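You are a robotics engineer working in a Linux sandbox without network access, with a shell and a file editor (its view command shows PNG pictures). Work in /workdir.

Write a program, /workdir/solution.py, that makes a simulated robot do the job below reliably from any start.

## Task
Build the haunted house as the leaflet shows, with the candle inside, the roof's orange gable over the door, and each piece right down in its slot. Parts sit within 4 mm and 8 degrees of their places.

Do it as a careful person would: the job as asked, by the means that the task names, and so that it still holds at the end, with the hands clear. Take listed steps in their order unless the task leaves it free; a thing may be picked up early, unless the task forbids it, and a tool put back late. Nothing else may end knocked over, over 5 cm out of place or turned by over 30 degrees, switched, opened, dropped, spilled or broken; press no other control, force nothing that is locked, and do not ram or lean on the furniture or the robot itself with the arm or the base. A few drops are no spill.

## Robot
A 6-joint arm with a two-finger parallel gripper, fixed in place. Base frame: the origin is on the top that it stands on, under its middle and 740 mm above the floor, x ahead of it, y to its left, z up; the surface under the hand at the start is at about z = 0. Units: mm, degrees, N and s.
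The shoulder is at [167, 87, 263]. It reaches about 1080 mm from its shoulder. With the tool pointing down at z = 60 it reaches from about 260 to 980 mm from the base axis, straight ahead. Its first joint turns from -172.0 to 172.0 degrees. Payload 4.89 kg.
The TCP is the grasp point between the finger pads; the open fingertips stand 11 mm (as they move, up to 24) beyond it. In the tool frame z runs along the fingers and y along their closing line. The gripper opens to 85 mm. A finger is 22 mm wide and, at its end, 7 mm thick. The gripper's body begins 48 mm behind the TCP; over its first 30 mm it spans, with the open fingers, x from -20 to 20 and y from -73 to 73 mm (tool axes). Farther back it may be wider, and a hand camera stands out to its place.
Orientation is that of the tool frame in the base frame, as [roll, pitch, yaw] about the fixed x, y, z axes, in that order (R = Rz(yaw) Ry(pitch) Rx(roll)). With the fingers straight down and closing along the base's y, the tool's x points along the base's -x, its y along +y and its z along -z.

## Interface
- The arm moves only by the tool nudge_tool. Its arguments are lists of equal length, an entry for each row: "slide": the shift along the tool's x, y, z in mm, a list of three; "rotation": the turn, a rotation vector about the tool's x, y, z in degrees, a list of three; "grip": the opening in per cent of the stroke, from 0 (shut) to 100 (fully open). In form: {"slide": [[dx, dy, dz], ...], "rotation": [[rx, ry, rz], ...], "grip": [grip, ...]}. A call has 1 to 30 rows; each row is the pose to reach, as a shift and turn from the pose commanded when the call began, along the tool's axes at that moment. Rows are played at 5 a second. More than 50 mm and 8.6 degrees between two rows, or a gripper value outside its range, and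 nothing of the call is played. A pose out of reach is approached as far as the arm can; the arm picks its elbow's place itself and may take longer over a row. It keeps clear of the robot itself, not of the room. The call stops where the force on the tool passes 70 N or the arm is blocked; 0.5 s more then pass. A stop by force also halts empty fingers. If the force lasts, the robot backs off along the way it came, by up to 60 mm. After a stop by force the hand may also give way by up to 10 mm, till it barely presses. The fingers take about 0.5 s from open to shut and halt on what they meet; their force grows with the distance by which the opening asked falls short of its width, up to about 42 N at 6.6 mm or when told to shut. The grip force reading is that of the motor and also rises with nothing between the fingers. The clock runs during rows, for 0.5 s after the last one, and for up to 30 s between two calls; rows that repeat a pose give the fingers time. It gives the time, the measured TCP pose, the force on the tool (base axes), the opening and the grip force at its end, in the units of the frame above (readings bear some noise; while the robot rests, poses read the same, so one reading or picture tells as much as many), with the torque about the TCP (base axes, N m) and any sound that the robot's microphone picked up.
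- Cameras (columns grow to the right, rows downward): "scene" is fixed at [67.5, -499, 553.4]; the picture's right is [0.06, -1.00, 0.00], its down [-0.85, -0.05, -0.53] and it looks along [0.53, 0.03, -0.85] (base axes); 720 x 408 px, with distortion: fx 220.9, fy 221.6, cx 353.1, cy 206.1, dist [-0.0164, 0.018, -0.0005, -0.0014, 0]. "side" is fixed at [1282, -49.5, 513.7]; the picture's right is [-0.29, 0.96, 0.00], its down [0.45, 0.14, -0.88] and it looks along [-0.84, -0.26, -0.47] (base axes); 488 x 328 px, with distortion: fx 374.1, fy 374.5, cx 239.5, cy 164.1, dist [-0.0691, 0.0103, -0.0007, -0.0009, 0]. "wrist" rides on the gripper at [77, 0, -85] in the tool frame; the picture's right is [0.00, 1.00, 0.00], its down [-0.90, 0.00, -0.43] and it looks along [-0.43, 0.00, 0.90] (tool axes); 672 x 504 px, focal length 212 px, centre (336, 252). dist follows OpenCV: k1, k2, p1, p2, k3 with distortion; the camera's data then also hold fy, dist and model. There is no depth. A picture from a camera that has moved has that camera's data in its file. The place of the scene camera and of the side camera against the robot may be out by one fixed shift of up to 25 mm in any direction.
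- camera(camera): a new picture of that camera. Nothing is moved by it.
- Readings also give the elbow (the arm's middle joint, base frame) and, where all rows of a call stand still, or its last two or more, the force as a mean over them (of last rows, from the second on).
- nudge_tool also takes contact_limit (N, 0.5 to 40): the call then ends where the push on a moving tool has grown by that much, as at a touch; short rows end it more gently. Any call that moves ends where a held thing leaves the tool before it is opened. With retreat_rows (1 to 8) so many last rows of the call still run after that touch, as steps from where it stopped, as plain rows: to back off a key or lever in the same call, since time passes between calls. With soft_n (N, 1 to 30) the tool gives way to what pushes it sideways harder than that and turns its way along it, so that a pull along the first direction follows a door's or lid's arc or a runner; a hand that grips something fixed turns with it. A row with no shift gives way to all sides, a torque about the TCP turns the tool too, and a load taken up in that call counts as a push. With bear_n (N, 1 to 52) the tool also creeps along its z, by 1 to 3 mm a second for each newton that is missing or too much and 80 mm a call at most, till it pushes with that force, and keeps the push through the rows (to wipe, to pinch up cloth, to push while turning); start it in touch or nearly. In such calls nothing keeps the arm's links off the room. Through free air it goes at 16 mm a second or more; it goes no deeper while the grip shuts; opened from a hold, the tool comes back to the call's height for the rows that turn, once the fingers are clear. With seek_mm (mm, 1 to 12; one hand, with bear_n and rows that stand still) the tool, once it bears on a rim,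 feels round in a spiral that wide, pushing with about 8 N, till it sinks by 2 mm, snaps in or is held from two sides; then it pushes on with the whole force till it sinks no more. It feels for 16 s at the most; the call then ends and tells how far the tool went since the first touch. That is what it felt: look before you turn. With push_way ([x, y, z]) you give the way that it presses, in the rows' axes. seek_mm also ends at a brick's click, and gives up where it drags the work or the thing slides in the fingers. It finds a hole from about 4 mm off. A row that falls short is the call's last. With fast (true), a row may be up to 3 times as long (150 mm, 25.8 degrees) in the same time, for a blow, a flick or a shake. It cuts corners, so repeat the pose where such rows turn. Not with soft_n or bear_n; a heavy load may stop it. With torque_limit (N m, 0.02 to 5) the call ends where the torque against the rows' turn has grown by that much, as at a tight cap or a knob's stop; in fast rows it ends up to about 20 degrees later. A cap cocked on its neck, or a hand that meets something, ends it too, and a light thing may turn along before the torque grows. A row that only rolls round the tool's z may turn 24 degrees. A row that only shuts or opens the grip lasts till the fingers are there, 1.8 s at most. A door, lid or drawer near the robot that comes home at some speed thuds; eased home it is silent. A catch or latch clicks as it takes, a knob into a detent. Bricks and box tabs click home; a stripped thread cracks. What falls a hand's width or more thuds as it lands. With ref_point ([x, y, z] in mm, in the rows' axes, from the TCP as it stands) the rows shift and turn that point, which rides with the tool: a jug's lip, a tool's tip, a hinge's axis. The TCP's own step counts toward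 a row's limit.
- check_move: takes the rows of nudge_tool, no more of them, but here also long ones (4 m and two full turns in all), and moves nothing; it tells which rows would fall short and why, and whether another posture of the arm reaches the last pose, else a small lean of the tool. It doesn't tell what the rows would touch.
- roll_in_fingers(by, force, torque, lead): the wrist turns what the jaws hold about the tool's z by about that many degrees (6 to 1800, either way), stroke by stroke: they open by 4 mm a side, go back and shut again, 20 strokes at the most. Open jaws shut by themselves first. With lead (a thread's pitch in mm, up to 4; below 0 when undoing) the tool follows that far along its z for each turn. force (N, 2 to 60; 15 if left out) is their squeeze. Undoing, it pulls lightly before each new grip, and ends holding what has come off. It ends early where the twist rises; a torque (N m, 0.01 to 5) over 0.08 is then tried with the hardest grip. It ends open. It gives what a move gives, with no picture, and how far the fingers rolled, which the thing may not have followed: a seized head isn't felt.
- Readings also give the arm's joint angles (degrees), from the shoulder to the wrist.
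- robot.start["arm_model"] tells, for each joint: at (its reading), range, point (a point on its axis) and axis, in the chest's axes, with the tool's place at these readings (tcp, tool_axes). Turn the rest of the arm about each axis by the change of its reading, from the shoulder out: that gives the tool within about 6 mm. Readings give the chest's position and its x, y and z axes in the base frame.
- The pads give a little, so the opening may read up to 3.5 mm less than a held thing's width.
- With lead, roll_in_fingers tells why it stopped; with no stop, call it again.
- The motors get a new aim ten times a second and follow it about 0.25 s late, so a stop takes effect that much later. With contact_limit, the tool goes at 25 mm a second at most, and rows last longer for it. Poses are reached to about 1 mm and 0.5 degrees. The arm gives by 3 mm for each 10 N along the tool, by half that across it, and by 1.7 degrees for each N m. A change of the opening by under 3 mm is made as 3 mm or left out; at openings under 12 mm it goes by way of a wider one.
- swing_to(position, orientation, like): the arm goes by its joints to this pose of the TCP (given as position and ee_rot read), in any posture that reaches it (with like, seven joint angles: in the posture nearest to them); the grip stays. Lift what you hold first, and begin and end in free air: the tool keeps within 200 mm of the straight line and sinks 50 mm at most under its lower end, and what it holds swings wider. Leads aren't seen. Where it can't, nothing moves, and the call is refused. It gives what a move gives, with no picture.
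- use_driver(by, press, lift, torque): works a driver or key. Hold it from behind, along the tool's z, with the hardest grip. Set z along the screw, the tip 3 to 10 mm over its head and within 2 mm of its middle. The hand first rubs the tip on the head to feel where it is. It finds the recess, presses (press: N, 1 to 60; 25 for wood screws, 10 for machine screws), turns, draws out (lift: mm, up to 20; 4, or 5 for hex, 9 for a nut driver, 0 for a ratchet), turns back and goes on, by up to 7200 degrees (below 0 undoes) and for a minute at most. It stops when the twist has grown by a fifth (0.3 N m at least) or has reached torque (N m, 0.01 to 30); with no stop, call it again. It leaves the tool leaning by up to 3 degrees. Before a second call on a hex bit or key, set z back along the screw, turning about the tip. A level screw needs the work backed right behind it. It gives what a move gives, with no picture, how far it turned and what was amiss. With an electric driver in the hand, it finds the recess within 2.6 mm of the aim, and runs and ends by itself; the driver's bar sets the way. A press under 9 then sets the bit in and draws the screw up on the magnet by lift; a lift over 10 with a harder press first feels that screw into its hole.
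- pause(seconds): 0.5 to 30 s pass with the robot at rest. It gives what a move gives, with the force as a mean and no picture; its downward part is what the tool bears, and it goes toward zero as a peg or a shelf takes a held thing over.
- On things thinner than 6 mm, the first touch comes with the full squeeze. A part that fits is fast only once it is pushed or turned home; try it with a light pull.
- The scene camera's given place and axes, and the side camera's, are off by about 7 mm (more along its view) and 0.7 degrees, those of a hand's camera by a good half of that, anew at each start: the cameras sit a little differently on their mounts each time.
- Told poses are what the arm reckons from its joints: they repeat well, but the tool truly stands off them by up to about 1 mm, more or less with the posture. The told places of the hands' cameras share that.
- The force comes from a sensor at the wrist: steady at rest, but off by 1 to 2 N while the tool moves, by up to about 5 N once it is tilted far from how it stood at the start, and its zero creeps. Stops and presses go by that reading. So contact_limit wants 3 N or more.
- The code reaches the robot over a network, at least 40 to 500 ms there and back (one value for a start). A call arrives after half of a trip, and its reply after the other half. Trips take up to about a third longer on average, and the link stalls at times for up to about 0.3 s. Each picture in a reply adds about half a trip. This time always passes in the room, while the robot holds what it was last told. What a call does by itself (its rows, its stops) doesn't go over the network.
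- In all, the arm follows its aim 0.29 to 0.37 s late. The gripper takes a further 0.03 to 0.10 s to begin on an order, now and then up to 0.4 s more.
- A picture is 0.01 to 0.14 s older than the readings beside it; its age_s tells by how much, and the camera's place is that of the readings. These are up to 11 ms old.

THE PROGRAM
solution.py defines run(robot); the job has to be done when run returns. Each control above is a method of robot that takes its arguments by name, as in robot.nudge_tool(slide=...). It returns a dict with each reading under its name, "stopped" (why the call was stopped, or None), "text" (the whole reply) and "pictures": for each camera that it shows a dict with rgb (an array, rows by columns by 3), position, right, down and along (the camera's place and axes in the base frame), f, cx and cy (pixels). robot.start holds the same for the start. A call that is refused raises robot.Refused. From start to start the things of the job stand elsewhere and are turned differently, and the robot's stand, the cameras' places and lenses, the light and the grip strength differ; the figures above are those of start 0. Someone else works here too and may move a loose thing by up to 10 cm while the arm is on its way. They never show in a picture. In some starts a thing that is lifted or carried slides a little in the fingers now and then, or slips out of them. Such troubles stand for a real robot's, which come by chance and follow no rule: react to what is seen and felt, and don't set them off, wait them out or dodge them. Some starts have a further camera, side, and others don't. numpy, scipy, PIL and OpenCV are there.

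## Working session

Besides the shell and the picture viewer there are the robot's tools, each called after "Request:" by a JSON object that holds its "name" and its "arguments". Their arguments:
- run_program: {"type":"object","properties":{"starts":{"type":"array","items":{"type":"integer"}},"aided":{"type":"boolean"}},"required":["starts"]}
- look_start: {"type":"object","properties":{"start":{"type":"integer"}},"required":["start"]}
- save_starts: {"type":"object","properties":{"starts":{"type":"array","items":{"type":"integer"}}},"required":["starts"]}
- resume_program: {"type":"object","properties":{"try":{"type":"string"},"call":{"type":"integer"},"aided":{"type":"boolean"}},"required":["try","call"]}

Start 0 reads:
time: 0.0
position: [502.1, -334.6, 327.0]
ee_rot: [180.0, 0.0, 180.0]
wrist_force: [0.0, 0.0, 0.0]
ft_torque: [0.0, 0.0, 0.0]
gripper_width: 85.1
grip_force: 0.0
joint angles: [-51.0, 8.6, 0.0, 98.4, 106.9, 90.0, -51.0]
elbow: [104.9, -45.1, 683.0]
chest position: [-0.0, 0.0, 263.1]
chest axes: [[1.0, 0.0, 0.0], [0.0, 1.0, 0.0], [0.0, 0.0, 1.0]]
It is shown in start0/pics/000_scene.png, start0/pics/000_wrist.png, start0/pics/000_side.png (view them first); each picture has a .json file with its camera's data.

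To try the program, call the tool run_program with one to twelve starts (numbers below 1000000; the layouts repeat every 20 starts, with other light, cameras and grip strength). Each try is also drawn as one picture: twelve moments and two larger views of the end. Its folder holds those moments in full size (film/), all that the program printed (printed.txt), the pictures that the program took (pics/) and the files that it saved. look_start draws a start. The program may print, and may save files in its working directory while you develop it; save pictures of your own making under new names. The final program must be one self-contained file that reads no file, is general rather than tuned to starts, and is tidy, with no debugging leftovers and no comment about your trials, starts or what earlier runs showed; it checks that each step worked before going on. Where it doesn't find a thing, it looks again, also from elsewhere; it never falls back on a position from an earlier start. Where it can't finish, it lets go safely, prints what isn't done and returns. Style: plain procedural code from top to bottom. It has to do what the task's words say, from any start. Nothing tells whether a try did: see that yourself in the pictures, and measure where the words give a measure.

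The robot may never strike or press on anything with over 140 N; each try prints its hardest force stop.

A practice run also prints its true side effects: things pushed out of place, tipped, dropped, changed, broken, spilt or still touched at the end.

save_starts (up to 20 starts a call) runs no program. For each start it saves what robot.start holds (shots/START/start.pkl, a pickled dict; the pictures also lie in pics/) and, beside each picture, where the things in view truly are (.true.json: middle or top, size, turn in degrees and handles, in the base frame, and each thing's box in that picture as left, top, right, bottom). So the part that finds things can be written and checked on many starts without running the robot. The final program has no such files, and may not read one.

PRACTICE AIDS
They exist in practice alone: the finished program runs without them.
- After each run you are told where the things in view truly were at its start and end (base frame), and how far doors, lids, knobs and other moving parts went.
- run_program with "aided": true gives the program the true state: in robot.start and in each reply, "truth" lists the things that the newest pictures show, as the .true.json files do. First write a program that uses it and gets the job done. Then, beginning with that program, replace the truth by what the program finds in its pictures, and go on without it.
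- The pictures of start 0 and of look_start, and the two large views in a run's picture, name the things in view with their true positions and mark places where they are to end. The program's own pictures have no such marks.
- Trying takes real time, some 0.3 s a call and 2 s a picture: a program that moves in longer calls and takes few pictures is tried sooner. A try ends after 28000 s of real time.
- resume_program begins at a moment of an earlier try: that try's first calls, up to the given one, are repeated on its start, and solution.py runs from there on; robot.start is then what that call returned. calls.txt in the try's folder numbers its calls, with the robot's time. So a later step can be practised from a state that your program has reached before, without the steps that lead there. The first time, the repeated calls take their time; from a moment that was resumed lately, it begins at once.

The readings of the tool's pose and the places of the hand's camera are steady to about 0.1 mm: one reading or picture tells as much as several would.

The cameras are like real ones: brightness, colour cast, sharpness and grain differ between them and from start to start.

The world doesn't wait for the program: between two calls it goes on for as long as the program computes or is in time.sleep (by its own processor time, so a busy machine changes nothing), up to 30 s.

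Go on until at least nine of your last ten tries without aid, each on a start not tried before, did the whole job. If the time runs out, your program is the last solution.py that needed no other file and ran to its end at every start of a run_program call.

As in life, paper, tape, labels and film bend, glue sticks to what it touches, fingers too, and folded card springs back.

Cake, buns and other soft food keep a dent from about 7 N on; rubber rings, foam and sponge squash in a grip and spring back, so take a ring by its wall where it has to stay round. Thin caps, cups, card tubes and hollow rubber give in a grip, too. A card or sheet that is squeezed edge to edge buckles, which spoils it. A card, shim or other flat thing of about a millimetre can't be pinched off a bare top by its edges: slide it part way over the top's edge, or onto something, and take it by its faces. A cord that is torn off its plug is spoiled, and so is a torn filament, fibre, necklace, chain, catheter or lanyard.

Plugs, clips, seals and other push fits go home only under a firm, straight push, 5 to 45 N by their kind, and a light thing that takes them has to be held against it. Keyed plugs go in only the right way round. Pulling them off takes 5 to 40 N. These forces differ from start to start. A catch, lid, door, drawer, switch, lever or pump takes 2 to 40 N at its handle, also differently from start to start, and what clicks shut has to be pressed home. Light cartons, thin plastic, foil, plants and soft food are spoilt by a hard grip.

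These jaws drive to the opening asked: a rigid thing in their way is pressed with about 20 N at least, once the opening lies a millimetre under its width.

```bash
cd /workdir; ls -laR . | head -50; for f in start0/pics/*.json; do echo $f; cat $f; echo; done
```

```text
.:
total 16
drwxr-xr-x  4 agent agent 4096 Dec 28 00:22 .
drwxr-xr-x 22 root  root  4096 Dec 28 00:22 ..
drwxr-xr-x  2 agent agent 4096 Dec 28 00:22 pics
drwxr-xr-x  3 agent agent 4096 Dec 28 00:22 start0

./pics:
total 8
drwxr-xr-x 2 agent agent 4096 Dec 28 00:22 .
drwxr-xr-x 4 agent agent 4096 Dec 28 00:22 ..

./start0:
total 12
drwxr-xr-x 3 agent agent 4096 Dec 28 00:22 .
drwxr-xr-x 4 agent agent 4096 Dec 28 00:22 ..
drwxr-xr-x 2 agent agent 4096 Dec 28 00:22 pics

./start0/pics:
total 1044
drwxr-xr-x 2 agent agent   4096 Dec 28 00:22 .
drwxr-xr-x 3 agent agent   4096 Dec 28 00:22 ..
-rw-r--r-- 1 agent agent    274 Jan  1  1970 000_scene.json
-rw-r--r-- 1 agent agent 414225 Jan  1  1970 000_scene.png
-rw-r--r-- 1 agent agent    274 Jan  1  1970 000_side.json
-rw-r--r-- 1 agent agent 228589 Jan  1  1970 000_side.png
-rw-r--r-- 1 agent agent    191 Jan  1  1970 000_wrist.json
-rw-r--r-- 1 agent agent 400967 Jan  1  1970 000_wrist.png
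start0/pics/000_scene.json
{"position": [67.5, -499.0, 553.4], "right": [0.0572, -0.9984, 0.0], "down": [-0.8475, -0.0485, -0.5286], "along": [0.5278, 0.0302, -0.8488], "f": 220.9, "cx": 353.1, "cy": 206.1, "fy": 221.6, "dist": [-0.0164, 0.018, -0.0005, -0.0014, 0], "model": "radial", "age_s": 0.027}
start0/pics/000_side.json
{"position": [1282.0, -49.5, 513.7], "right": [-0.292, 0.9564, 0.0], "down": [0.4499, 0.1374, -0.8825], "along": [-0.844, -0.2577, -0.4704], "f": 374.1, "cx": 239.5, "cy": 164.1, "fy": 374.5, "dist": [-0.0691, 0.0103, -0.0007, -0.0009, 0], "model": "radial", "age_s": 0.028}
start0/pics/000_wrist.json
{"position": [425.9, -334.3, 412.6], "right": [0.0, 1.0, -0.0002], "down": [0.9033, 0.0002, 0.4291], "along": [0.4291, -0.0002, -0.9033], "f": 211.6, "cx": 336.0, "cy": 252.0, "age_s": 0.034}
```

View /workdir/start0/pics/000_scene.png

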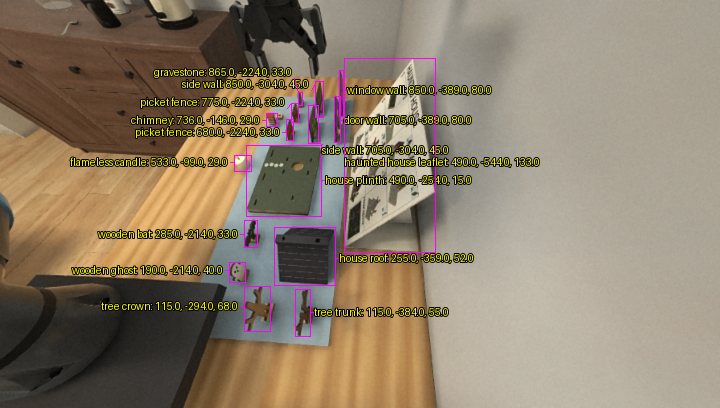

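View /workdir/start0/pics/000_wrist.png

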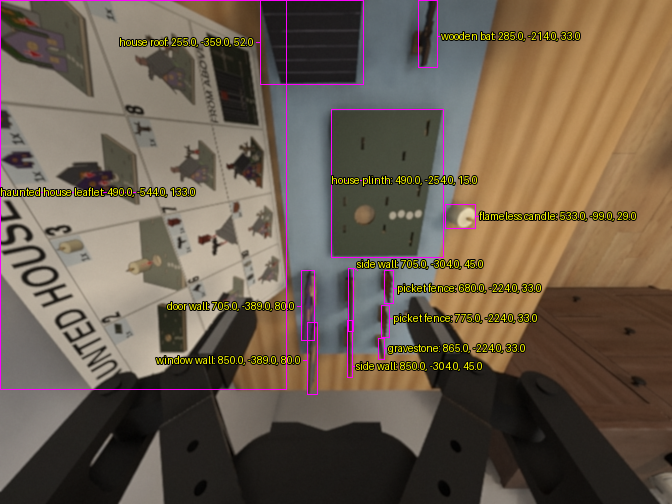

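View /workdir/start0/pics/000_side.png

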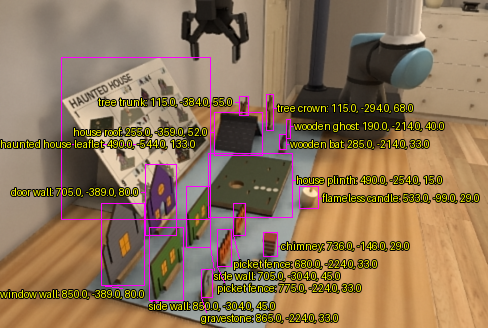

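Request:
{"name": "save_starts", "arguments": {"starts": [0,1,2,3,4,5,6,7,8,9,10,11,12,13,14,15,16,17,18,19]}}

```text
shots/0: start.pkl, pics/000_scene.true.json, pics/000_wrist.true.json, pics/000_side.true.json
shots/1: start.pkl, pics/000_scene.true.json, pics/000_wrist.true.json, pics/000_side.true.json
shots/2: start.pkl, pics/000_scene.true.json, pics/000_wrist.true.json, pics/000_side.true.json
shots/3: start.pkl, pics/000_scene.true.json, pics/000_wrist.true.json, pics/000_side.true.json
shots/4: start.pkl, pics/000_scene.true.json, pics/000_wrist.true.json, pics/000_side.true.json
shots/5: start.pkl, pics/000_scene.true.json, pics/000_wrist.true.json, pics/000_side.true.json
shots/6: start.pkl, pics/000_scene.true.json, pics/000_wrist.true.json, pics/000_side.true.json
shots/7: start.pkl, pics/000_scene.true.json, pics/000_wrist.true.json, pics/000_side.true.json
shots/8: start.pkl, pics/000_scene.true.json, pics/000_wrist.true.json, pics/000_side.true.json
shots/9: start.pkl, pics/000_scene.true.json, pics/000_wrist.true.json, pics/000_side.true.json
shots/10: start.pkl, pics/000_scene.true.json, pics/000_wrist.true.json, pics/000_side.true.json
shots/11: start.pkl, pics/000_scene.true.json, pics/000_wrist.true.json, pics/000_side.true.json
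shots/12: start.pkl, pics/000_scene.true.json, pics/000_wrist.true.json, pics/000_side.true.json
shots/13: start.pkl, pics/000_scene.true.json, pics/000_wrist.true.json, pics/000_side.true.json
shots/14: start.pkl, pics/000_scene.true.json, pics/000_wrist.true.json, pics/000_side.true.json
shots/15: start.pkl, pics/000_scene.true.json, pics/000_wrist.true.json, pics/000_side.true.json
shots/16: start.pkl, pics/000_scene.true.json, pics/000_wrist.true.json, pics/000_side.true.json
shots/17: start.pkl, pics/000_scene.true.json, pics/000_wrist.true.json, pics/000_side.true.json
shots/18: start.pkl, pics/000_scene.true.json, pics/000_wrist.true.json, pics/000_side.true.json
shots/19: start.pkl, pics/000_scene.true.json, pics/000_wrist.true.json, pics/000_side.true.json
```

```bash
cd /workdir; ls -R shots | head -30; nproc; free -g; python3 -c "import cv2, numpy, scipy; print(cv2.__version__, numpy.__version__, scipy.__version__)"; python3 --version; pip list 2>/dev/null
```

```text
shots:
0
1
10
11
12
13
14
15
16
17
18
19
2
3
4
5
6
7
8
9

shots/0:
pics
start.pkl

shots/0/pics:
000_scene.json
000_scene.png
000_scene.true.json
2
               total        used        free      shared  buff/cache   available
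Mem:               3           0           3           0           0           3
Swap:              0           0           0
4.12.0 2.3.5 1.16.1
Python 3.13.15
```

```bash
cd /workdir; cat shots/0/pics/000_scene.true.json; echo; python3 -c "
import pickle
d=pickle.load(open('shots/0/start.pkl','rb'))
for k,v in d.items():
    if k=='pictures':
        for c,p in v.items(): print(c,{a:(b.shape if a=='rgb' else b) for a,b in p.items()})
    else: print(k,v)
"
```

```text
{"time_s": 0.0, "things": [{"name": "house plinth", "centre": [490.0, -254.0, 15.0], "size": [250.0, 170.0, 18.0], "yaw": 180.0, "tilt": 0, "foot_top_z": [6.0, 24.0], "box": [246, 145, 321, 216]}, {"name": "door wall", "centre": [705.0, -389.0, 80.0], "size": [112.0, 5.0, 147.0], "yaw": 180.0, "tilt": 0, "foot_top_z": [7.0, 153.0], "box": [334, 96, 340, 142]}, {"name": "window wall", "centre": [850.0, -389.0, 80.0], "size": [112.0, 5.0, 147.0], "yaw": -180.0, "tilt": 0, "foot_top_z": [7.0, 153.0], "box": [339, 70, 343, 116]}, {"name": "side wall", "centre": [705.0, -304.0, 45.0], "size": [104.0, 5.0, 78.0], "yaw": 180.0, "tilt": 0, "foot_top_z": [6.0, 84.0], "box": [308, 105, 318, 143]}, {"name": "side wall", "centre": [850.0, -304.0, 45.0], "size": [104.0, 5.0, 78.0], "yaw": 180.0, "tilt": 0, "foot_top_z": [6.0, 84.0], "box": [315, 81, 323, 117]}, {"name": "flameless candle", "centre": [533.0, -99.0, 29.0], "size": [36.0, 36.0, 52.0], "yaw": 120.0, "tilt": 14, "foot_top_z": [-2.0, 60.0], "box": [234, 155, 251, 171]}, {"name": "house roof", "centre": [255.0, -359.0, 52.0], "size": [146.0, 116.0, 92.0], "yaw": 180.0, "tilt": 0, "foot_top_z": [6.0, 98.0], "box": [274, 227, 335, 285]}, {"name": "chimney", "centre": [736.0, -146.0, 29.0], "size": [25.0, 25.0, 46.0], "yaw": 3.0, "tilt": 0, "foot_top_z": [6.0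, 52.0], "box": [266, 113, 277, 126]}, {"name": "wooden bat", "centre": [285.0, -214.0, 33.0], "size": [70.0, 5.0, 48.0], "yaw": 180.0, "tilt": 0, "foot_top_z": [9.0, 57.0], "box": [244, 220, 257, 247]}, {"name": "tree trunk", "centre": [115.0, -384.0, 55.0], "size": [82.0, 5.0, 97.0], "yaw": 180.0, "tilt": 0, "foot_top_z": [7.0, 104.0], "box": [295, 289, 310, 336]}, {"name": "tree crown", "centre": [115.0, -294.0, 68.0], "size": [78.0, 5.0, 124.0], "yaw": -180.0, "tilt": 0, "foot_top_z": [6.0, 130.0], "box": [244, 286, 270, 331]}, {"name": "picket fence", "centre": [680.0, -224.0, 33.0], "size": [60.0, 5.0, 53.0], "yaw": 180.0, "tilt": 0, "foot_top_z": [7.0, 59.0], "box": [286, 119, 293, 140]}, {"name": "picket fence", "centre": [775.0, -224.0, 33.0], "size": [60.0, 5.0, 53.0], "yaw": 180.0, "tilt": 0, "foot_top_z": [7.0, 59.0], "box": [291, 103, 298, 122]}, {"name": "gravestone", "centre": [865.0, -224.0, 33.0], "size": [32.0, 5.0, 54.0], "yaw": 180.0, "tilt": 0, "foot_top_z": [7.0, 60.0], "box": [298, 92, 302, 105]}, {"name": "wooden ghost", "centre": [190.0, -214.0, 40.0], "size": [42.0, 5.0, 67.0], "yaw": 180.0, "tilt": 0, "foot_top_z": [7.0, 74.0], "box": [229, 262, 245, 282]}, {"name": "haunted house leaflet", "centre": [490.0, -544.0, 133.0], "size": [420.0, 193.0, 265.0], "yaw": -180.0, "tilt": 0, "foot_top_z": [0.0, 265.0], "box": [344, 58, 435, 252]}]}
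stopped None
text time: 0.0
position: [502.1, -334.6, 327.0]
ee_rot: [180.0, 0.0, 180.0]
wrist_force: [0.0, 0.0, 0.0]
ft_torque: [0.0, 0.0, 0.0]
gripper_width: 85.1
grip_force: 0.0
joint angles: [-51.0, 8.6, 0.0, 98.4, 106.9, 90.0, -51.0]
elbow: [104.9, -45.1, 683.0]
chest position: [-0.0, 0.0, 263.1]
chest axes: [[1.0, 0.0, 0.0], [0.0, 1.0, 0.0], [0.0, 0.0, 1.0]]
time 0.0
position [502.1, -334.6, 327.0]
ee_rot [180.0, 0.0, 180.0]
wrist_force [0.0, 0.0, 0.0]
ft_torque [0.0, 0.0, 0.0]
gripper_width 85.1
grip_force 0.0
joint angles [-51.0, 8.6, 0.0, 98.4, 106.9, 90.0, -51.0]
elbow [104.9, -45.1, 683.0]
chest position [-0.0, 0.0, 263.1]
chest axes [[1.0, 0.0, 0.0], [0.0, 1.0, 0.0], [0.0, 0.0, 1.0]]
scene {'position': array([  67.5, -499. ,  553.4]), 'right': array([ 0.0572, -0.9984,  0.    ]), 'down': array([-0.8475, -0.0485, -0.5286]), 'along': array([ 0.5278,  0.0302, -0.8488]), 'f': 220.9, 'cx': 353.1, 'cy': 206.1, 'fy': 221.6, 'dist': array([-0.0164,  0.018 , -0.0005, -0.0014,  0.    ]), 'model': 'radial', 'age_s': 0.027, 'rgb': (408, 720, 3)}
wrist {'position': array([ 425.9, -334.3,  412.6]), 'right': array([ 0.e+00,  1.e+00, -2.e-04]), 'down': array([9.033e-01, 2.000e-04, 4.291e-01]), 'along': array([ 4.291e-01, -2.000e-04, -9.033e-01]), 'f': 211.6, 'cx': 336.0, 'cy': 252.0, 'age_s': 0.034, 'rgb': (504, 672, 3)}
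side {'position': array([1282. ,  -49.5,  513.7]), 'right': array([-0.292 ,  0.9564,  0.    ]), 'down': array([ 0.4499,  0.1374, -0.8825]), 'along': array([-0.844 , -0.2577, -0.4704]), 'f': 374.1, 'cx': 239.5, 'cy': 164.1, 'fy': 374.5, 'dist': array([-0.0691,  0.0103, -0.0007, -0.0009,  0.    ]), 'model': 'radial', 'age_s': 0.028, 'rgb': (328, 488, 3)}
arm_model {'at': [-51.05, 8.56, 0.0, 98.39, 106.94, 90.04, -51.03], 'range': [[-170.0, 170.0], [-95.0, 112.0], [0.0, 0.0], [2.0, 164.0], [-66.0, 273.0], [-170.0, 170.0], [-175.0, 175.0]], 'point': [[60.0, 0.0, 0.0], [167.3, 86.8, 0.0], [167.3, 86.8, 0.0], [105.2, -44.8, 420.3], [340.9, -336.4, 306.0], [439.7, -256.6, 306.0], [502.5, -334.3, 206.0]], 'axis': [[0.0, 0.0, 1.0], [0.7777, 0.6287, 0.0], [0.0, 0.0, 0.0], [0.7777, 0.6287, 0.0], [-0.7777, -0.6287, 0.0], [-0.6287, 0.7777, 0.0002], [-0.0007, -0.0002, -1.0]], 'slides': [False, False, False, False, False, False, False], 'tcp': [502.4, -334.4, 63.9], 'tool_axes': [[-1.0, 0.0003, 0.0007], [0.0003, 1.0, -0.0002], [-0.0007, -0.0002, -1.0]]}
```

```bash
cd /workdir; cat > show_true.py <<'E'
import json,glob,pickle,sys
for s in range(20):
    d=pickle.load(open(f'shots/{s}/start.pkl','rb'))
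    print('==',s,d['position'],d['ee_rot'],d['joint angles'],list(d['pictures']), 'chest',d['chest position'])
    for c,p in d['pictures'].items(): print('   ',c,p['position'],p['along'],p['f'],p['cx'],p['cy'],p['rgb'].shape,p.get('dist'))
    seen={}
    for f in sorted(glob.glob(f'shots/{s}/pics/*.true.json')):
        for t in json.load(open(f))['things']:
            seen[(t['name'],tuple(t['centre']))]=t
    for k,t in seen.items(): print('  ',t['name'].ljust(22),t['centre'],t['size'],t['yaw'],t['tilt'],t['foot_top_z'])
E
python3 show_true.py | head -150
```

```text
== 0 [502.1, -334.6, 327.0] [180.0, 0.0, 180.0] [-51.0, 8.6, 0.0, 98.4, 106.9, 90.0, -51.0] ['scene', 'wrist', 'side'] chest [-0.0, 0.0, 263.1]
    scene [  67.5 -499.   553.4] [ 0.5278  0.0302 -0.8488] 220.9 353.1 206.1 (408, 720, 3) [-0.0164  0.018  -0.0005 -0.0014  0.    ]
    wrist [ 425.9 -334.3  412.6] [ 4.291e-01 -2.000e-04 -9.033e-01] 211.6 336.0 252.0 (504, 672, 3) None
    side [1282.   -49.5  513.7] [-0.844  -0.2577 -0.4704] 374.1 239.5 164.1 (328, 488, 3) [-0.0691  0.0103 -0.0007 -0.0009  0.    ]
   house plinth           [490.0, -254.0, 15.0] [250.0, 170.0, 18.0] 180.0 0 [6.0, 24.0]
   door wall              [705.0, -389.0, 80.0] [112.0, 5.0, 147.0] 180.0 0 [7.0, 153.0]
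   window wall            [850.0, -389.0, 80.0] [112.0, 5.0, 147.0] -180.0 0 [7.0, 153.0]
   side wall              [705.0, -304.0, 45.0] [104.0, 5.0, 78.0] 180.0 0 [6.0, 84.0]
   side wall              [850.0, -304.0, 45.0] [104.0, 5.0, 78.0] 180.0 0 [6.0, 84.0]
   flameless candle       [533.0, -99.0, 29.0] [36.0, 36.0, 52.0] 120.0 14 [-2.0, 60.0]
   house roof             [255.0, -359.0, 52.0] [146.0, 116.0, 92.0] 180.0 0 [6.0, 98.0]
   chimney                [736.0, -146.0, 29.0] [25.0, 25.0, 46.0] 3.0 0 [6.0, 52.0]
   wooden bat             [285.0, -214.0, 33.0] [70.0, 5.0, 48.0] 180.0 0 [9.0, 57.0]
   tree trunk             [115.0, -384.0, 55.0] [82.0, 5.0, 97.0] 180.0 0 [7.0, 104.0]
   tree crown             [115.0, -294.0, 68.0] [78.0, 5.0, 124.0] -180.0 0 [6.0, 130.0]
   picket fence           [680.0, -224.0, 33.0] [60.0, 5.0, 53.0] 180.0 0 [7.0, 59.0]
   picket fence           [775.0, -224.0, 33.0] [60.0, 5.0, 53.0] 180.0 0 [7.0, 59.0]
   gravestone             [865.0, -224.0, 33.0] [32.0, 5.0, 54.0] 180.0 0 [7.0, 60.0]
   wooden ghost           [190.0, -214.0, 40.0] [42.0, 5.0, 67.0] 180.0 0 [7.0, 74.0]
   haunted house leaflet  [490.0, -544.0, 133.0] [420.0, 193.0, 265.0] -180.0 0 [0.0, 265.0]
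== 1 [466.8, -184.2, 320.6] [-179.9, 0.0, -180.0] [-41.8, -6.2, 0.0, 114.5, 108.3, 90.1, -41.8] ['scene', 'wrist', 'side'] chest [0.1, -0.2, 263.1]
    scene [ 407.5 -495.1  709.6] [ 0.2266  0.1475 -0.9628] 290.8 353.1 206.1 (408, 720, 3) [-0.0164  0.018  -0.0005 -0.0014  0.    ]
    wrist [ 389.7 -183.8  405.8] [ 0.4308 -0.0015 -0.9024] 211.6 336.0 252.0 (504, 672, 3) None
    side [1283.7   15.4  460. ] [-0.8473 -0.3498 -0.3996] 388.0 239.5 164.1 (328, 488, 3) [-0.0691  0.0103 -0.0007 -0.0009  0.    ]
   house plinth           [490.0, -254.0, 15.0] [250.0, 170.0, 18.0] -180.0 0 [6.0, 24.0]
   door wall              [705.0, -389.0, 80.0] [112.0, 5.0, 147.0] 180.0 0 [7.0, 153.0]
   window wall            [850.0, -389.0, 80.0] [112.0, 5.0, 147.0] -180.0 0 [7.0, 153.0]
   side wall              [705.0, -304.0, 45.0] [104.0, 5.0, 78.0] 180.0 0 [6.0, 84.0]
   side wall              [850.0, -304.0, 45.0] [104.0, 5.0, 78.0] 180.0 0 [6.0, 84.0]
   flameless candle       [563.0, -127.0, 32.0] [36.0, 36.0, 52.0] 112.0 0 [6.0, 58.0]
   house roof             [255.0, -359.0, 52.0] [146.0, 116.0, 92.0] 180.0 0 [6.0, 98.0]
   chimney                [746.0, -176.0, 29.0] [25.0, 25.0, 46.0] -136.0 0 [6.0, 52.0]
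   wooden bat             [285.0, -214.0, 33.0] [70.0, 5.0, 48.0] 180.0 0 [9.0, 57.0]
   tree trunk             [115.0, -384.0, 55.0] [82.0, 5.0, 97.0] 180.0 0 [7.0, 104.0]
   tree crown             [115.0, -294.0, 68.0] [78.0, 5.0, 124.0] -180.0 0 [6.0, 130.0]
   picket fence           [680.0, -224.0, 33.0] [60.0, 5.0, 53.0] 180.0 0 [7.0, 59.0]
   picket fence           [775.0, -224.0, 33.0] [60.0, 5.0, 53.0] 180.0 0 [7.0, 59.0]
   gravestone             [865.0, -224.0, 33.0] [32.0, 5.0, 54.0] 180.0 0 [7.0, 60.0]
   wooden ghost           [190.0, -214.0, 40.0] [42.0, 5.0, 67.0] 180.0 0 [7.0, 74.0]
   house board            [490.0, -274.0, 9.0] [860.0, 320.0, 18.0] 180.0 0 [0.0, 18.0]
== 2 [575.7, -110.3, 347.8] [180.0, 0.0, 180.0] [-26.8, 4.1, 0.0, 100.3, 104.4, 90.0, -26.8] ['scene', 'wrist', 'side'] chest [0.0, 0.1, 262.9]
    scene [420.5 635.9 719.5] [ 0.6162 -0.4249 -0.6632] 250.8 353.1 206.1 (408, 720, 3) [-0.0164  0.018  -0.0005 -0.0014  0.    ]
    wrist [ 498.9 -109.9  433.1] [ 4.306e-01  6.000e-04 -9.026e-01] 211.6 336.0 252.0 (504, 672, 3) None
    side [935.1 896.5 318.9] [-0.4067 -0.8754 -0.2611] 386.7 239.5 164.1 (328, 488, 3) [-0.0691  0.0103 -0.0007 -0.0009  0.    ]
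   house plinth           [491.0, 61.0, 15.0] [250.0, 170.0, 18.0] -135.0 0 [6.0, 24.0]
   door wall              [738.0, 117.0, 80.0] [112.0, 5.0, 147.0] -135.0 0 [7.0, 153.0]
   window wall            [841.0, 220.0, 80.0] [112.0, 5.0, 147.0] -135.0 0 [7.0, 153.0]
   side wall              [678.0, 177.0, 45.0] [104.0, 5.0, 78.0] -135.0 0 [6.0, 84.0]
   side wall              [781.0, 280.0, 45.0] [104.0, 5.0, 78.0] -135.0 0 [6.0, 84.0]
   flameless candle       [536.0, 298.0, 32.0] [36.0, 36.0, 52.0] -101.0 0 [6.0, 58.0]
   house roof             [399.0, -180.0, 52.0] [146.0, 116.0, 92.0] -135.0 0 [6.0, 98.0]
   chimney                [748.0, 467.0, 11.0] [25.0, 25.0, 46.0] -36.0 85 [-3.0, 25.0]
   wooden bat             [317.0, -56.0, 33.0] [70.0, 5.0, 48.0] -135.0 0 [9.0, 57.0]
   tree trunk             [317.0, -296.0, 55.0] [82.0, 5.0, 97.0] -135.0 0 [7.0, 104.0]
   tree crown             [254.0, -233.0, 68.0] [78.0, 5.0, 124.0] -135.0 0 [6.0, 130.0]
   picket fence           [604.0, 216.0, 33.0] [60.0, 5.0, 53.0] -135.0 0 [7.0, 59.0]
   picket fence           [671.0, 284.0, 33.0] [60.0, 5.0, 53.0] -135.0 0 [7.0, 59.0]
   gravestone             [735.0, 347.0, 33.0] [32.0, 5.0, 54.0] -135.0 0 [7.0, 60.0]
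   wooden ghost           [250.0, -123.0, 40.0] [42.0, 5.0, 67.0] -135.0 0 [7.0, 74.0]
   haunted house leaflet  [696.0, -144.0, 133.0] [420.0, 193.0, 265.0] -135.0 0 [0.0, 265.0]
== 3 [498.0, -144.9, 336.5] [-179.9, 0.1, -180.0] [-35.2, -4.8, 0.0, 110.8, 106.1, 90.0, -35.2] ['scene', 'wrist', 'side'] chest [0.0, -0.1, 263.1]
    scene [ 404.7 -480.2  555.3] [ 0.1414  0.5975 -0.7893] 220.9 353.1 206.1 (408, 720, 3) [-0.0164  0.018  -0.0005 -0.0014  0.    ]
    wrist [ 421.2 -145.1  421.7] [ 4.313e-01 -2.000e-04 -9.022e-01] 211.6 336.0 252.0 (504, 672, 3) None
    side [1120.9  149.   536.7] [-0.6727 -0.5541 -0.4903] 373.0 239.5 164.1 (328, 488, 3) [-0.0691  0.0103 -0.0007 -0.0009  0.    ]
   house plinth           [440.0, -304.0, 15.0] [250.0, 170.0, 18.0] -180.0 0 [6.0, 24.0]
   door wall              [655.0, -439.0, 80.0] [112.0, 5.0, 147.0] 180.0 0 [7.0, 153.0]
   window wall            [800.0, -439.0, 80.0] [112.0, 5.0, 147.0] -180.0 0 [7.0, 153.0]
   side wall              [655.0, -354.0, 45.0] [104.0, 5.0, 78.0] 180.0 0 [6.0, 84.0]
   side wall              [800.0, -354.0, 45.0] [104.0, 5.0, 78.0] 180.0 0 [6.0, 84.0]
   flameless candle       [490.0, -183.0, 32.0] [36.0, 36.0, 52.0] -155.0 0 [6.0, 58.0]
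   house roof             [205.0, -409.0, 52.0] [146.0, 116.0, 92.0] 180.0 0 [6.0, 98.0]
   chimney                [737.0, -124.0, 23.0] [25.0, 25.0, 46.0] -116.0 0 [0.0, 46.0]
   wooden bat             [235.0, -264.0, 33.0] [70.0, 5.0, 48.0] 180.0 0 [9.0, 57.0]
   tree trunk             [65.0, -434.0, 55.0] [82.0, 5.0, 97.0] 180.0 0 [7.0, 104.0]
   tree crown             [65.0, -344.0, 68.0] [78.0, 5.0, 124.0] -180.0 0 [6.0, 130.0]
   picket fence           [630.0, -274.0, 33.0] [60.0, 5.0, 53.0] 180.0 0 [7.0, 59.0]
   picket fence           [725.0, -274.0, 33.0] [60.0, 5.0, 53.0] 180.0 0 [7.0, 59.0]
   gravestone             [815.0, -274.0, 33.0] [32.0, 5.0, 54.0] 180.0 0 [7.0, 60.0]
   wooden ghost           [140.0, -264.0, 40.0] [42.0, 5.0, 67.0] 180.0 0 [7.0, 74.0]
   house board            [440.0, -324.0, 9.0] [860.0, 320.0, 18.0] 180.0 0 [0.0, 18.0]
== 4 [63.1, -579.6, 291.2] [180.0, 0.0, 179.9] [-103.1, 13.5, 0.0, 97.9, 111.4, 90.0, -103.0] ['scene', 'wrist', 'side'] chest [0.1, -0.3, 262.9]
    scene [ 393.3 -491.   710.3] [-0.2023  0.2723 -0.9407] 225.6 353.1 206.1 (408, 720, 3) [-0.0164  0.018  -0.0005 -0.0014  0.    ]
    wrist [ -13.9 -579.3  376.2] [ 4.299e-01 -7.000e-04 -9.029e-01] 211.6 336.0 252.0 (504, 672, 3) None
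    side [1248.8   17.   339.5] [-0.8672 -0.4267 -0.2565] 415.9 239.5 164.1 (328, 488, 3) [-0.0691  0.0103 -0.0007 -0.0009  0.    ]
   house plinth           [440.0, -304.0, 15.0] [250.0, 170.0, 18.0] 180.0 0 [6.0, 24.0]
   door wall              [655.0, -439.0, 80.0] [112.0, 5.0, 147.0] 180.0 0 [7.0, 153.0]
   window wall            [800.0, -439.0, 80.0] [112.0, 5.0, 147.0] 180.0 0 [7.0, 153.0]
   side wall              [655.0, -354.0, 45.0] [104.0, 5.0, 78.0] 180.0 0 [6.0, 84.0]
   side wall              [800.0, -354.0, 45.0] [104.0, 5.0, 78.0] 180.0 0 [6.0, 84.0]
   flameless candle       [636.0, -167.0, 32.0] [36.0, 36.0, 52.0] -161.0 0 [6.0, 58.0]
   house roof             [205.0, -409.0, 52.0] [146.0, 116.0, 92.0] 180.0 0 [6.0, 98.0]
   chimney                [728.0, -148.0, 12.0] [25.0, 25.0, 46.0] 106.0 87 [-2.0, 25.0]
   wooden bat             [235.0, -264.0, 33.0] [70.0, 5.0, 48.0] 180.0 0 [9.0, 57.0]
   tree trunk             [65.0, -434.0, 55.0] [82.0, 5.0, 97.0] 180.0 0 [7.0, 104.0]
   tree crown             [65.0, -344.0, 68.0] [78.0, 5.0, 124.0] -180.0 0 [6.0, 130.0]
   picket fence           [630.0, -274.0, 33.0] [60.0, 5.0, 53.0] 180.0 0 [7.0, 59.0]
   picket fence           [725.0, -274.0, 33.0] [60.0, 5.0, 53.0] 180.0 0 [7.0, 59.0]
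   gravestone             [815.0, -274.0, 33.0] [32.0, 5.0, 54.0] 180.0 0 [7.0, 60.0]
   wooden ghost           [140.0, -264.0, 40.0] [42.0, 5.0, 67.0] 180.0 0 [7.0, 74.0]
   haunted house leaflet  [440.0, -594.0, 133.0] [420.0, 193.0, 265.0] -180.0 0 [0.0, 265.0]
== 5 [414.5, -239.1, 254.6] [-180.0, 0.0, -180.0] [-52.3, -5.0, 0.0, 123.9, 118.9, 90.0, -52.3] ['scene', 'wrist', 'side'] chest [-0.2, -0.0, 263.0]
    scene [ 395.6 -486.6  711.5] [-0.1327  0.4042 -0.905 ] 298.7 353.1 206.1 (408, 720, 3) [-0.0164  0.018  -0.0005 -0.0014  0.    ]
    wrist [ 337.5 -238.6  340.2] [ 4.305e-01  7.000e-04 -9.026e-01] 211.6 336.0 252.0 (504, 672, 3) None
    side [1307.4   98.3  341.7] [-0.822  -0.4954 -0.2809] 390.5 239.5 164.1 (328, 488, 3) [-0.0691  0.0103 -0.0007 -0.0009  0.    ]
   house plinth           [490.0, -304.0, 15.0] [250.0, 170.0, 18.0] 180.0 0 [6.0, 24.0]
   door wall              [705.0, -439.0, 80.0] [112.0, 5.0, 147.0] 180.0 0 [7.0, 153.0]
   window wall            [850.0, -439.0, 80.0] [112.0, 5.0, 147.0] -180.0 0 [7.0, 153.0]
   side wall              [705.0, -354.0, 45.0] [104.0, 5.0, 78.0] 180.0 0 [6.0, 84.0]
   side wall              [850.0, -354.0, 45.0] [104.0, 5.0, 78.0] 180.0 0 [6.0, 84.0]
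   flameless candle       [614.0, -155.0, 30.0] [36.0, 36.0, 52.0] 155.0 22 [-3.0, 63.0]
   house roof             [255.0, -409.0, 52.0] [146.0, 116.0, 92.0] 180.0 0 [6.0, 98.0]
   chimney                [931.0, -192.0, 23.0] [25.0, 25.0, 46.0] -61.0 0 [0.0, 46.0]
   wooden bat             [285.0, -264.0, 33.0] [70.0, 5.0, 48.0] 180.0 0 [9.0, 57.0]
   tree trunk             [115.0, -434.0, 55.0] [82.0, 5.0, 97.0] 180.0 0 [7.0, 104.0]
   tree crown             [115.0, -344.0, 68.0] [78.0, 5.0, 124.0] -180.0 0 [6.0, 130.0]
   picket fence           [680.0, -274.0, 33.0] [60.0, 5.0, 53.0] 180.0 0 [7.0, 59.0]
   picket fence           [775.0, -274.0, 33.0] [60.0, 5.0, 53.0] 180.0 0 [7.0, 59.0]
   gravestone             [865.0, -274.0, 33.0] [32.0, 5.0, 54.0] 180.0 0 [7.0, 60.0]
   wooden ghost           [190.0, -264.0, 40.0] [42.0, 5.0, 67.0] 180.0 0 [7.0, 74.0]
   house board            [490.0, -324.0, 9.0] [860.0, 320.0, 18.0] 180.0 0 [0.0, 18.0]
== 6 [300.7, -395.4, 264.4] [180.0, 0.0, -180.0] [-75.5, -0.6, 0.0, 118.2, 117.6, 90.0, -75.5] ['scene', 'wrist', 'side'] chest [-0.2, -0.1, 263.2]
    scene [ 231.4 -496.3  710.6] [ 0.3429  0.1119 -0.9327] 268.4 353.1 206.1 (408, 720, 3) [-0.0164  0.018  -0.0005 -0.0014  0.    ]
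    wrist [ 223.8 -395.2  349.5] [ 4.305e-01  1.000e-04 -9.025e-01] 211.6 336.0 252.0 (504, 672, 3) None
    side [1233.4  199.4  363.7] [-0.7667 -0.5847 -0.265 ] 415.9 239.5 164.1 (328, 488, 3) [-0.0691  0.0103 -0.0007 -0.0009  0.    ]
   house plinth           [490.0, -254.0, 15.0] [250.0, 170.0, 18.0] 180.0 0 [6.0, 24.0]
   door wall              [705.0, -389.0, 80.0] [112.0, 5.0, 147.0] 180.0 0 [7.0, 153.0]
   window wall            [850.0, -389.0, 80.0] [112.0, 5.0, 147.0] 180.0 0 [7.0, 153.0]
   side wall              [705.0, -304.0, 45.0] [104.0, 5.0, 78.0] 180.0 0 [6.0, 84.0]
   side wall              [850.0, -304.0, 45.0] [104.0, 5.0, 78.0] 180.0 0 [6.0, 84.0]
   flameless candle       [710.0, -98.0, 29.0] [36.0, 36.0, 52.0] 41.0 13 [-2.0, 60.0]
   house roof             [255.0, -359.0, 52.0] [146.0, 116.0, 92.0] 180.0 0 [6.0, 98.0]
   chimney                [733.0, -192.0, 29.0] [25.0, 25.0, 46.0] 35.0 0 [6.0, 52.0]
   wooden bat             [285.0, -214.0, 33.0] [70.0, 5.0, 48.0] 180.0 0 [9.0, 57.0]
   tree trunk             [115.0, -384.0, 55.0] [82.0, 5.0, 97.0] 180.0 0 [7.0, 104.0]
   tree crown             [115.0, -294.0, 68.0] [78.0, 5.0, 124.0] -180.0 0 [6.0, 130.0]
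   picket fence           [680.0, -224.0, 33.0] [60.0, 5.0, 53.0] 180.0 0 [7.0, 59.0]
   picket fence           [775.0, -224.0, 33.0] [60.0, 5.0, 53.0] 180.0 0 [7.0, 59.0]
   gravestone             [865.0, -224.0, 33.0] [32.0, 5.0, 54.0] 180.0 0 [7.0, 60.0]
   wooden ghost           [190.0, -214.0, 40.0] [42.0, 5.0, 67.0] 180.0 0 [7.0, 74.0]
   haunted house leaflet  [490.0, -544.0, 133.0] [420.0, 193.0, 265.0] -180.0 0 [0.0, 265.0]
== 7 [590.9, 134.3, 328.1] [-179.9, 0.0, 180.0] [0.0, 7.6, 0.0, 99.3, 106.9, 90.1, 0.0] ['scene', 'wrist', 'side'] chest [-0.2, 0.1, 263.2]
    scene [  65.3 -483.2  557.5] [ 0.4614  0.5083 -0.7271] 246.7 353.1 206.1 (408, 720, 3) [-0.0164  0.018  -0.0005 -0.0014  0.    ]
    wrist [514.  134.5 413.6] [ 0.4286 -0.0015 -0.9035] 211.6 336.0 252.0 (504, 672, 3) None
    side [1282.   201.6  433.2] [-0.8037 -0.4741 -0.3597] 405.8 239.5 164.1 (328, 488, 3) [-0.0691  0.0103 -0.0007 -0.0009  0.    ]
   house plinth           [490.0, -254.0, 15.0] [250.0, 170.0, 18.0] -180.0 0 [6.0, 24.0]
   door wall              [705.0, -389.0, 80.0] [112.0, 5.0, 147.0] 180.0 0 [7.0, 153.0]
   window wall            [850.0, -389.0, 80.0] [112.0, 5.0, 147.0] -180.0 0 [7.0, 153.0]
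   side wall              [705.0, -304.0, 45.0] [104.0, 5.0, 78.0] 180.0 0 [6.0, 84.0]
   side wall              [850.0, -304.0, 45.0] [104.0, 5.0, 78.0] 180.0 0 [6.0, 84.0]
   flameless candle       [595.0, -134.0, 32.0] [36.0, 36.0, 52.0] -94.0 0 [6.0, 58.0]Traceback (most recent call last):
  File "/workdir/show_true.py", line 10, in <module>
    for k,t in seen.items(): print('  ',t['name'].ljust(22),t['centre'],t['size'],t['yaw'],t['tilt'],t['foot_top_z'])
                             ~~~~~^^^^^^^^^^^^^^^^^^^^^^^^^^^^^^^^^^^^^^^^^^^^^^^^^^^^^^^^^^^^^^^^^^^^^^^^^^^^^^^^^^^
BrokenPipeError: [Errno 32] Broken pipe
```

```bash
cd /workdir; python3 -c "
import cv2,numpy as np
ims=[cv2.resize(cv2.imread(f'shots/{s}/pics/000_wrist.png'),(448,336),interpolation=cv2.INTER_AREA) for s in range(20)]
cv2.imwrite('pics/w_all.png',np.vstack([np.hstack(ims[i*4:i*4+4]) for i in range(5)]))
ims=[cv2.resize(cv2.imread(f'shots/{s}/pics/000_scene.png'),(480,272),interpolation=cv2.INTER_AREA) for s in range(20)]
cv2.imwrite('pics/s_all.png',np.vstack([np.hstack(ims[i*4:i*4+4]) for i in range(5)]))
"
```

```text
(no output)
```

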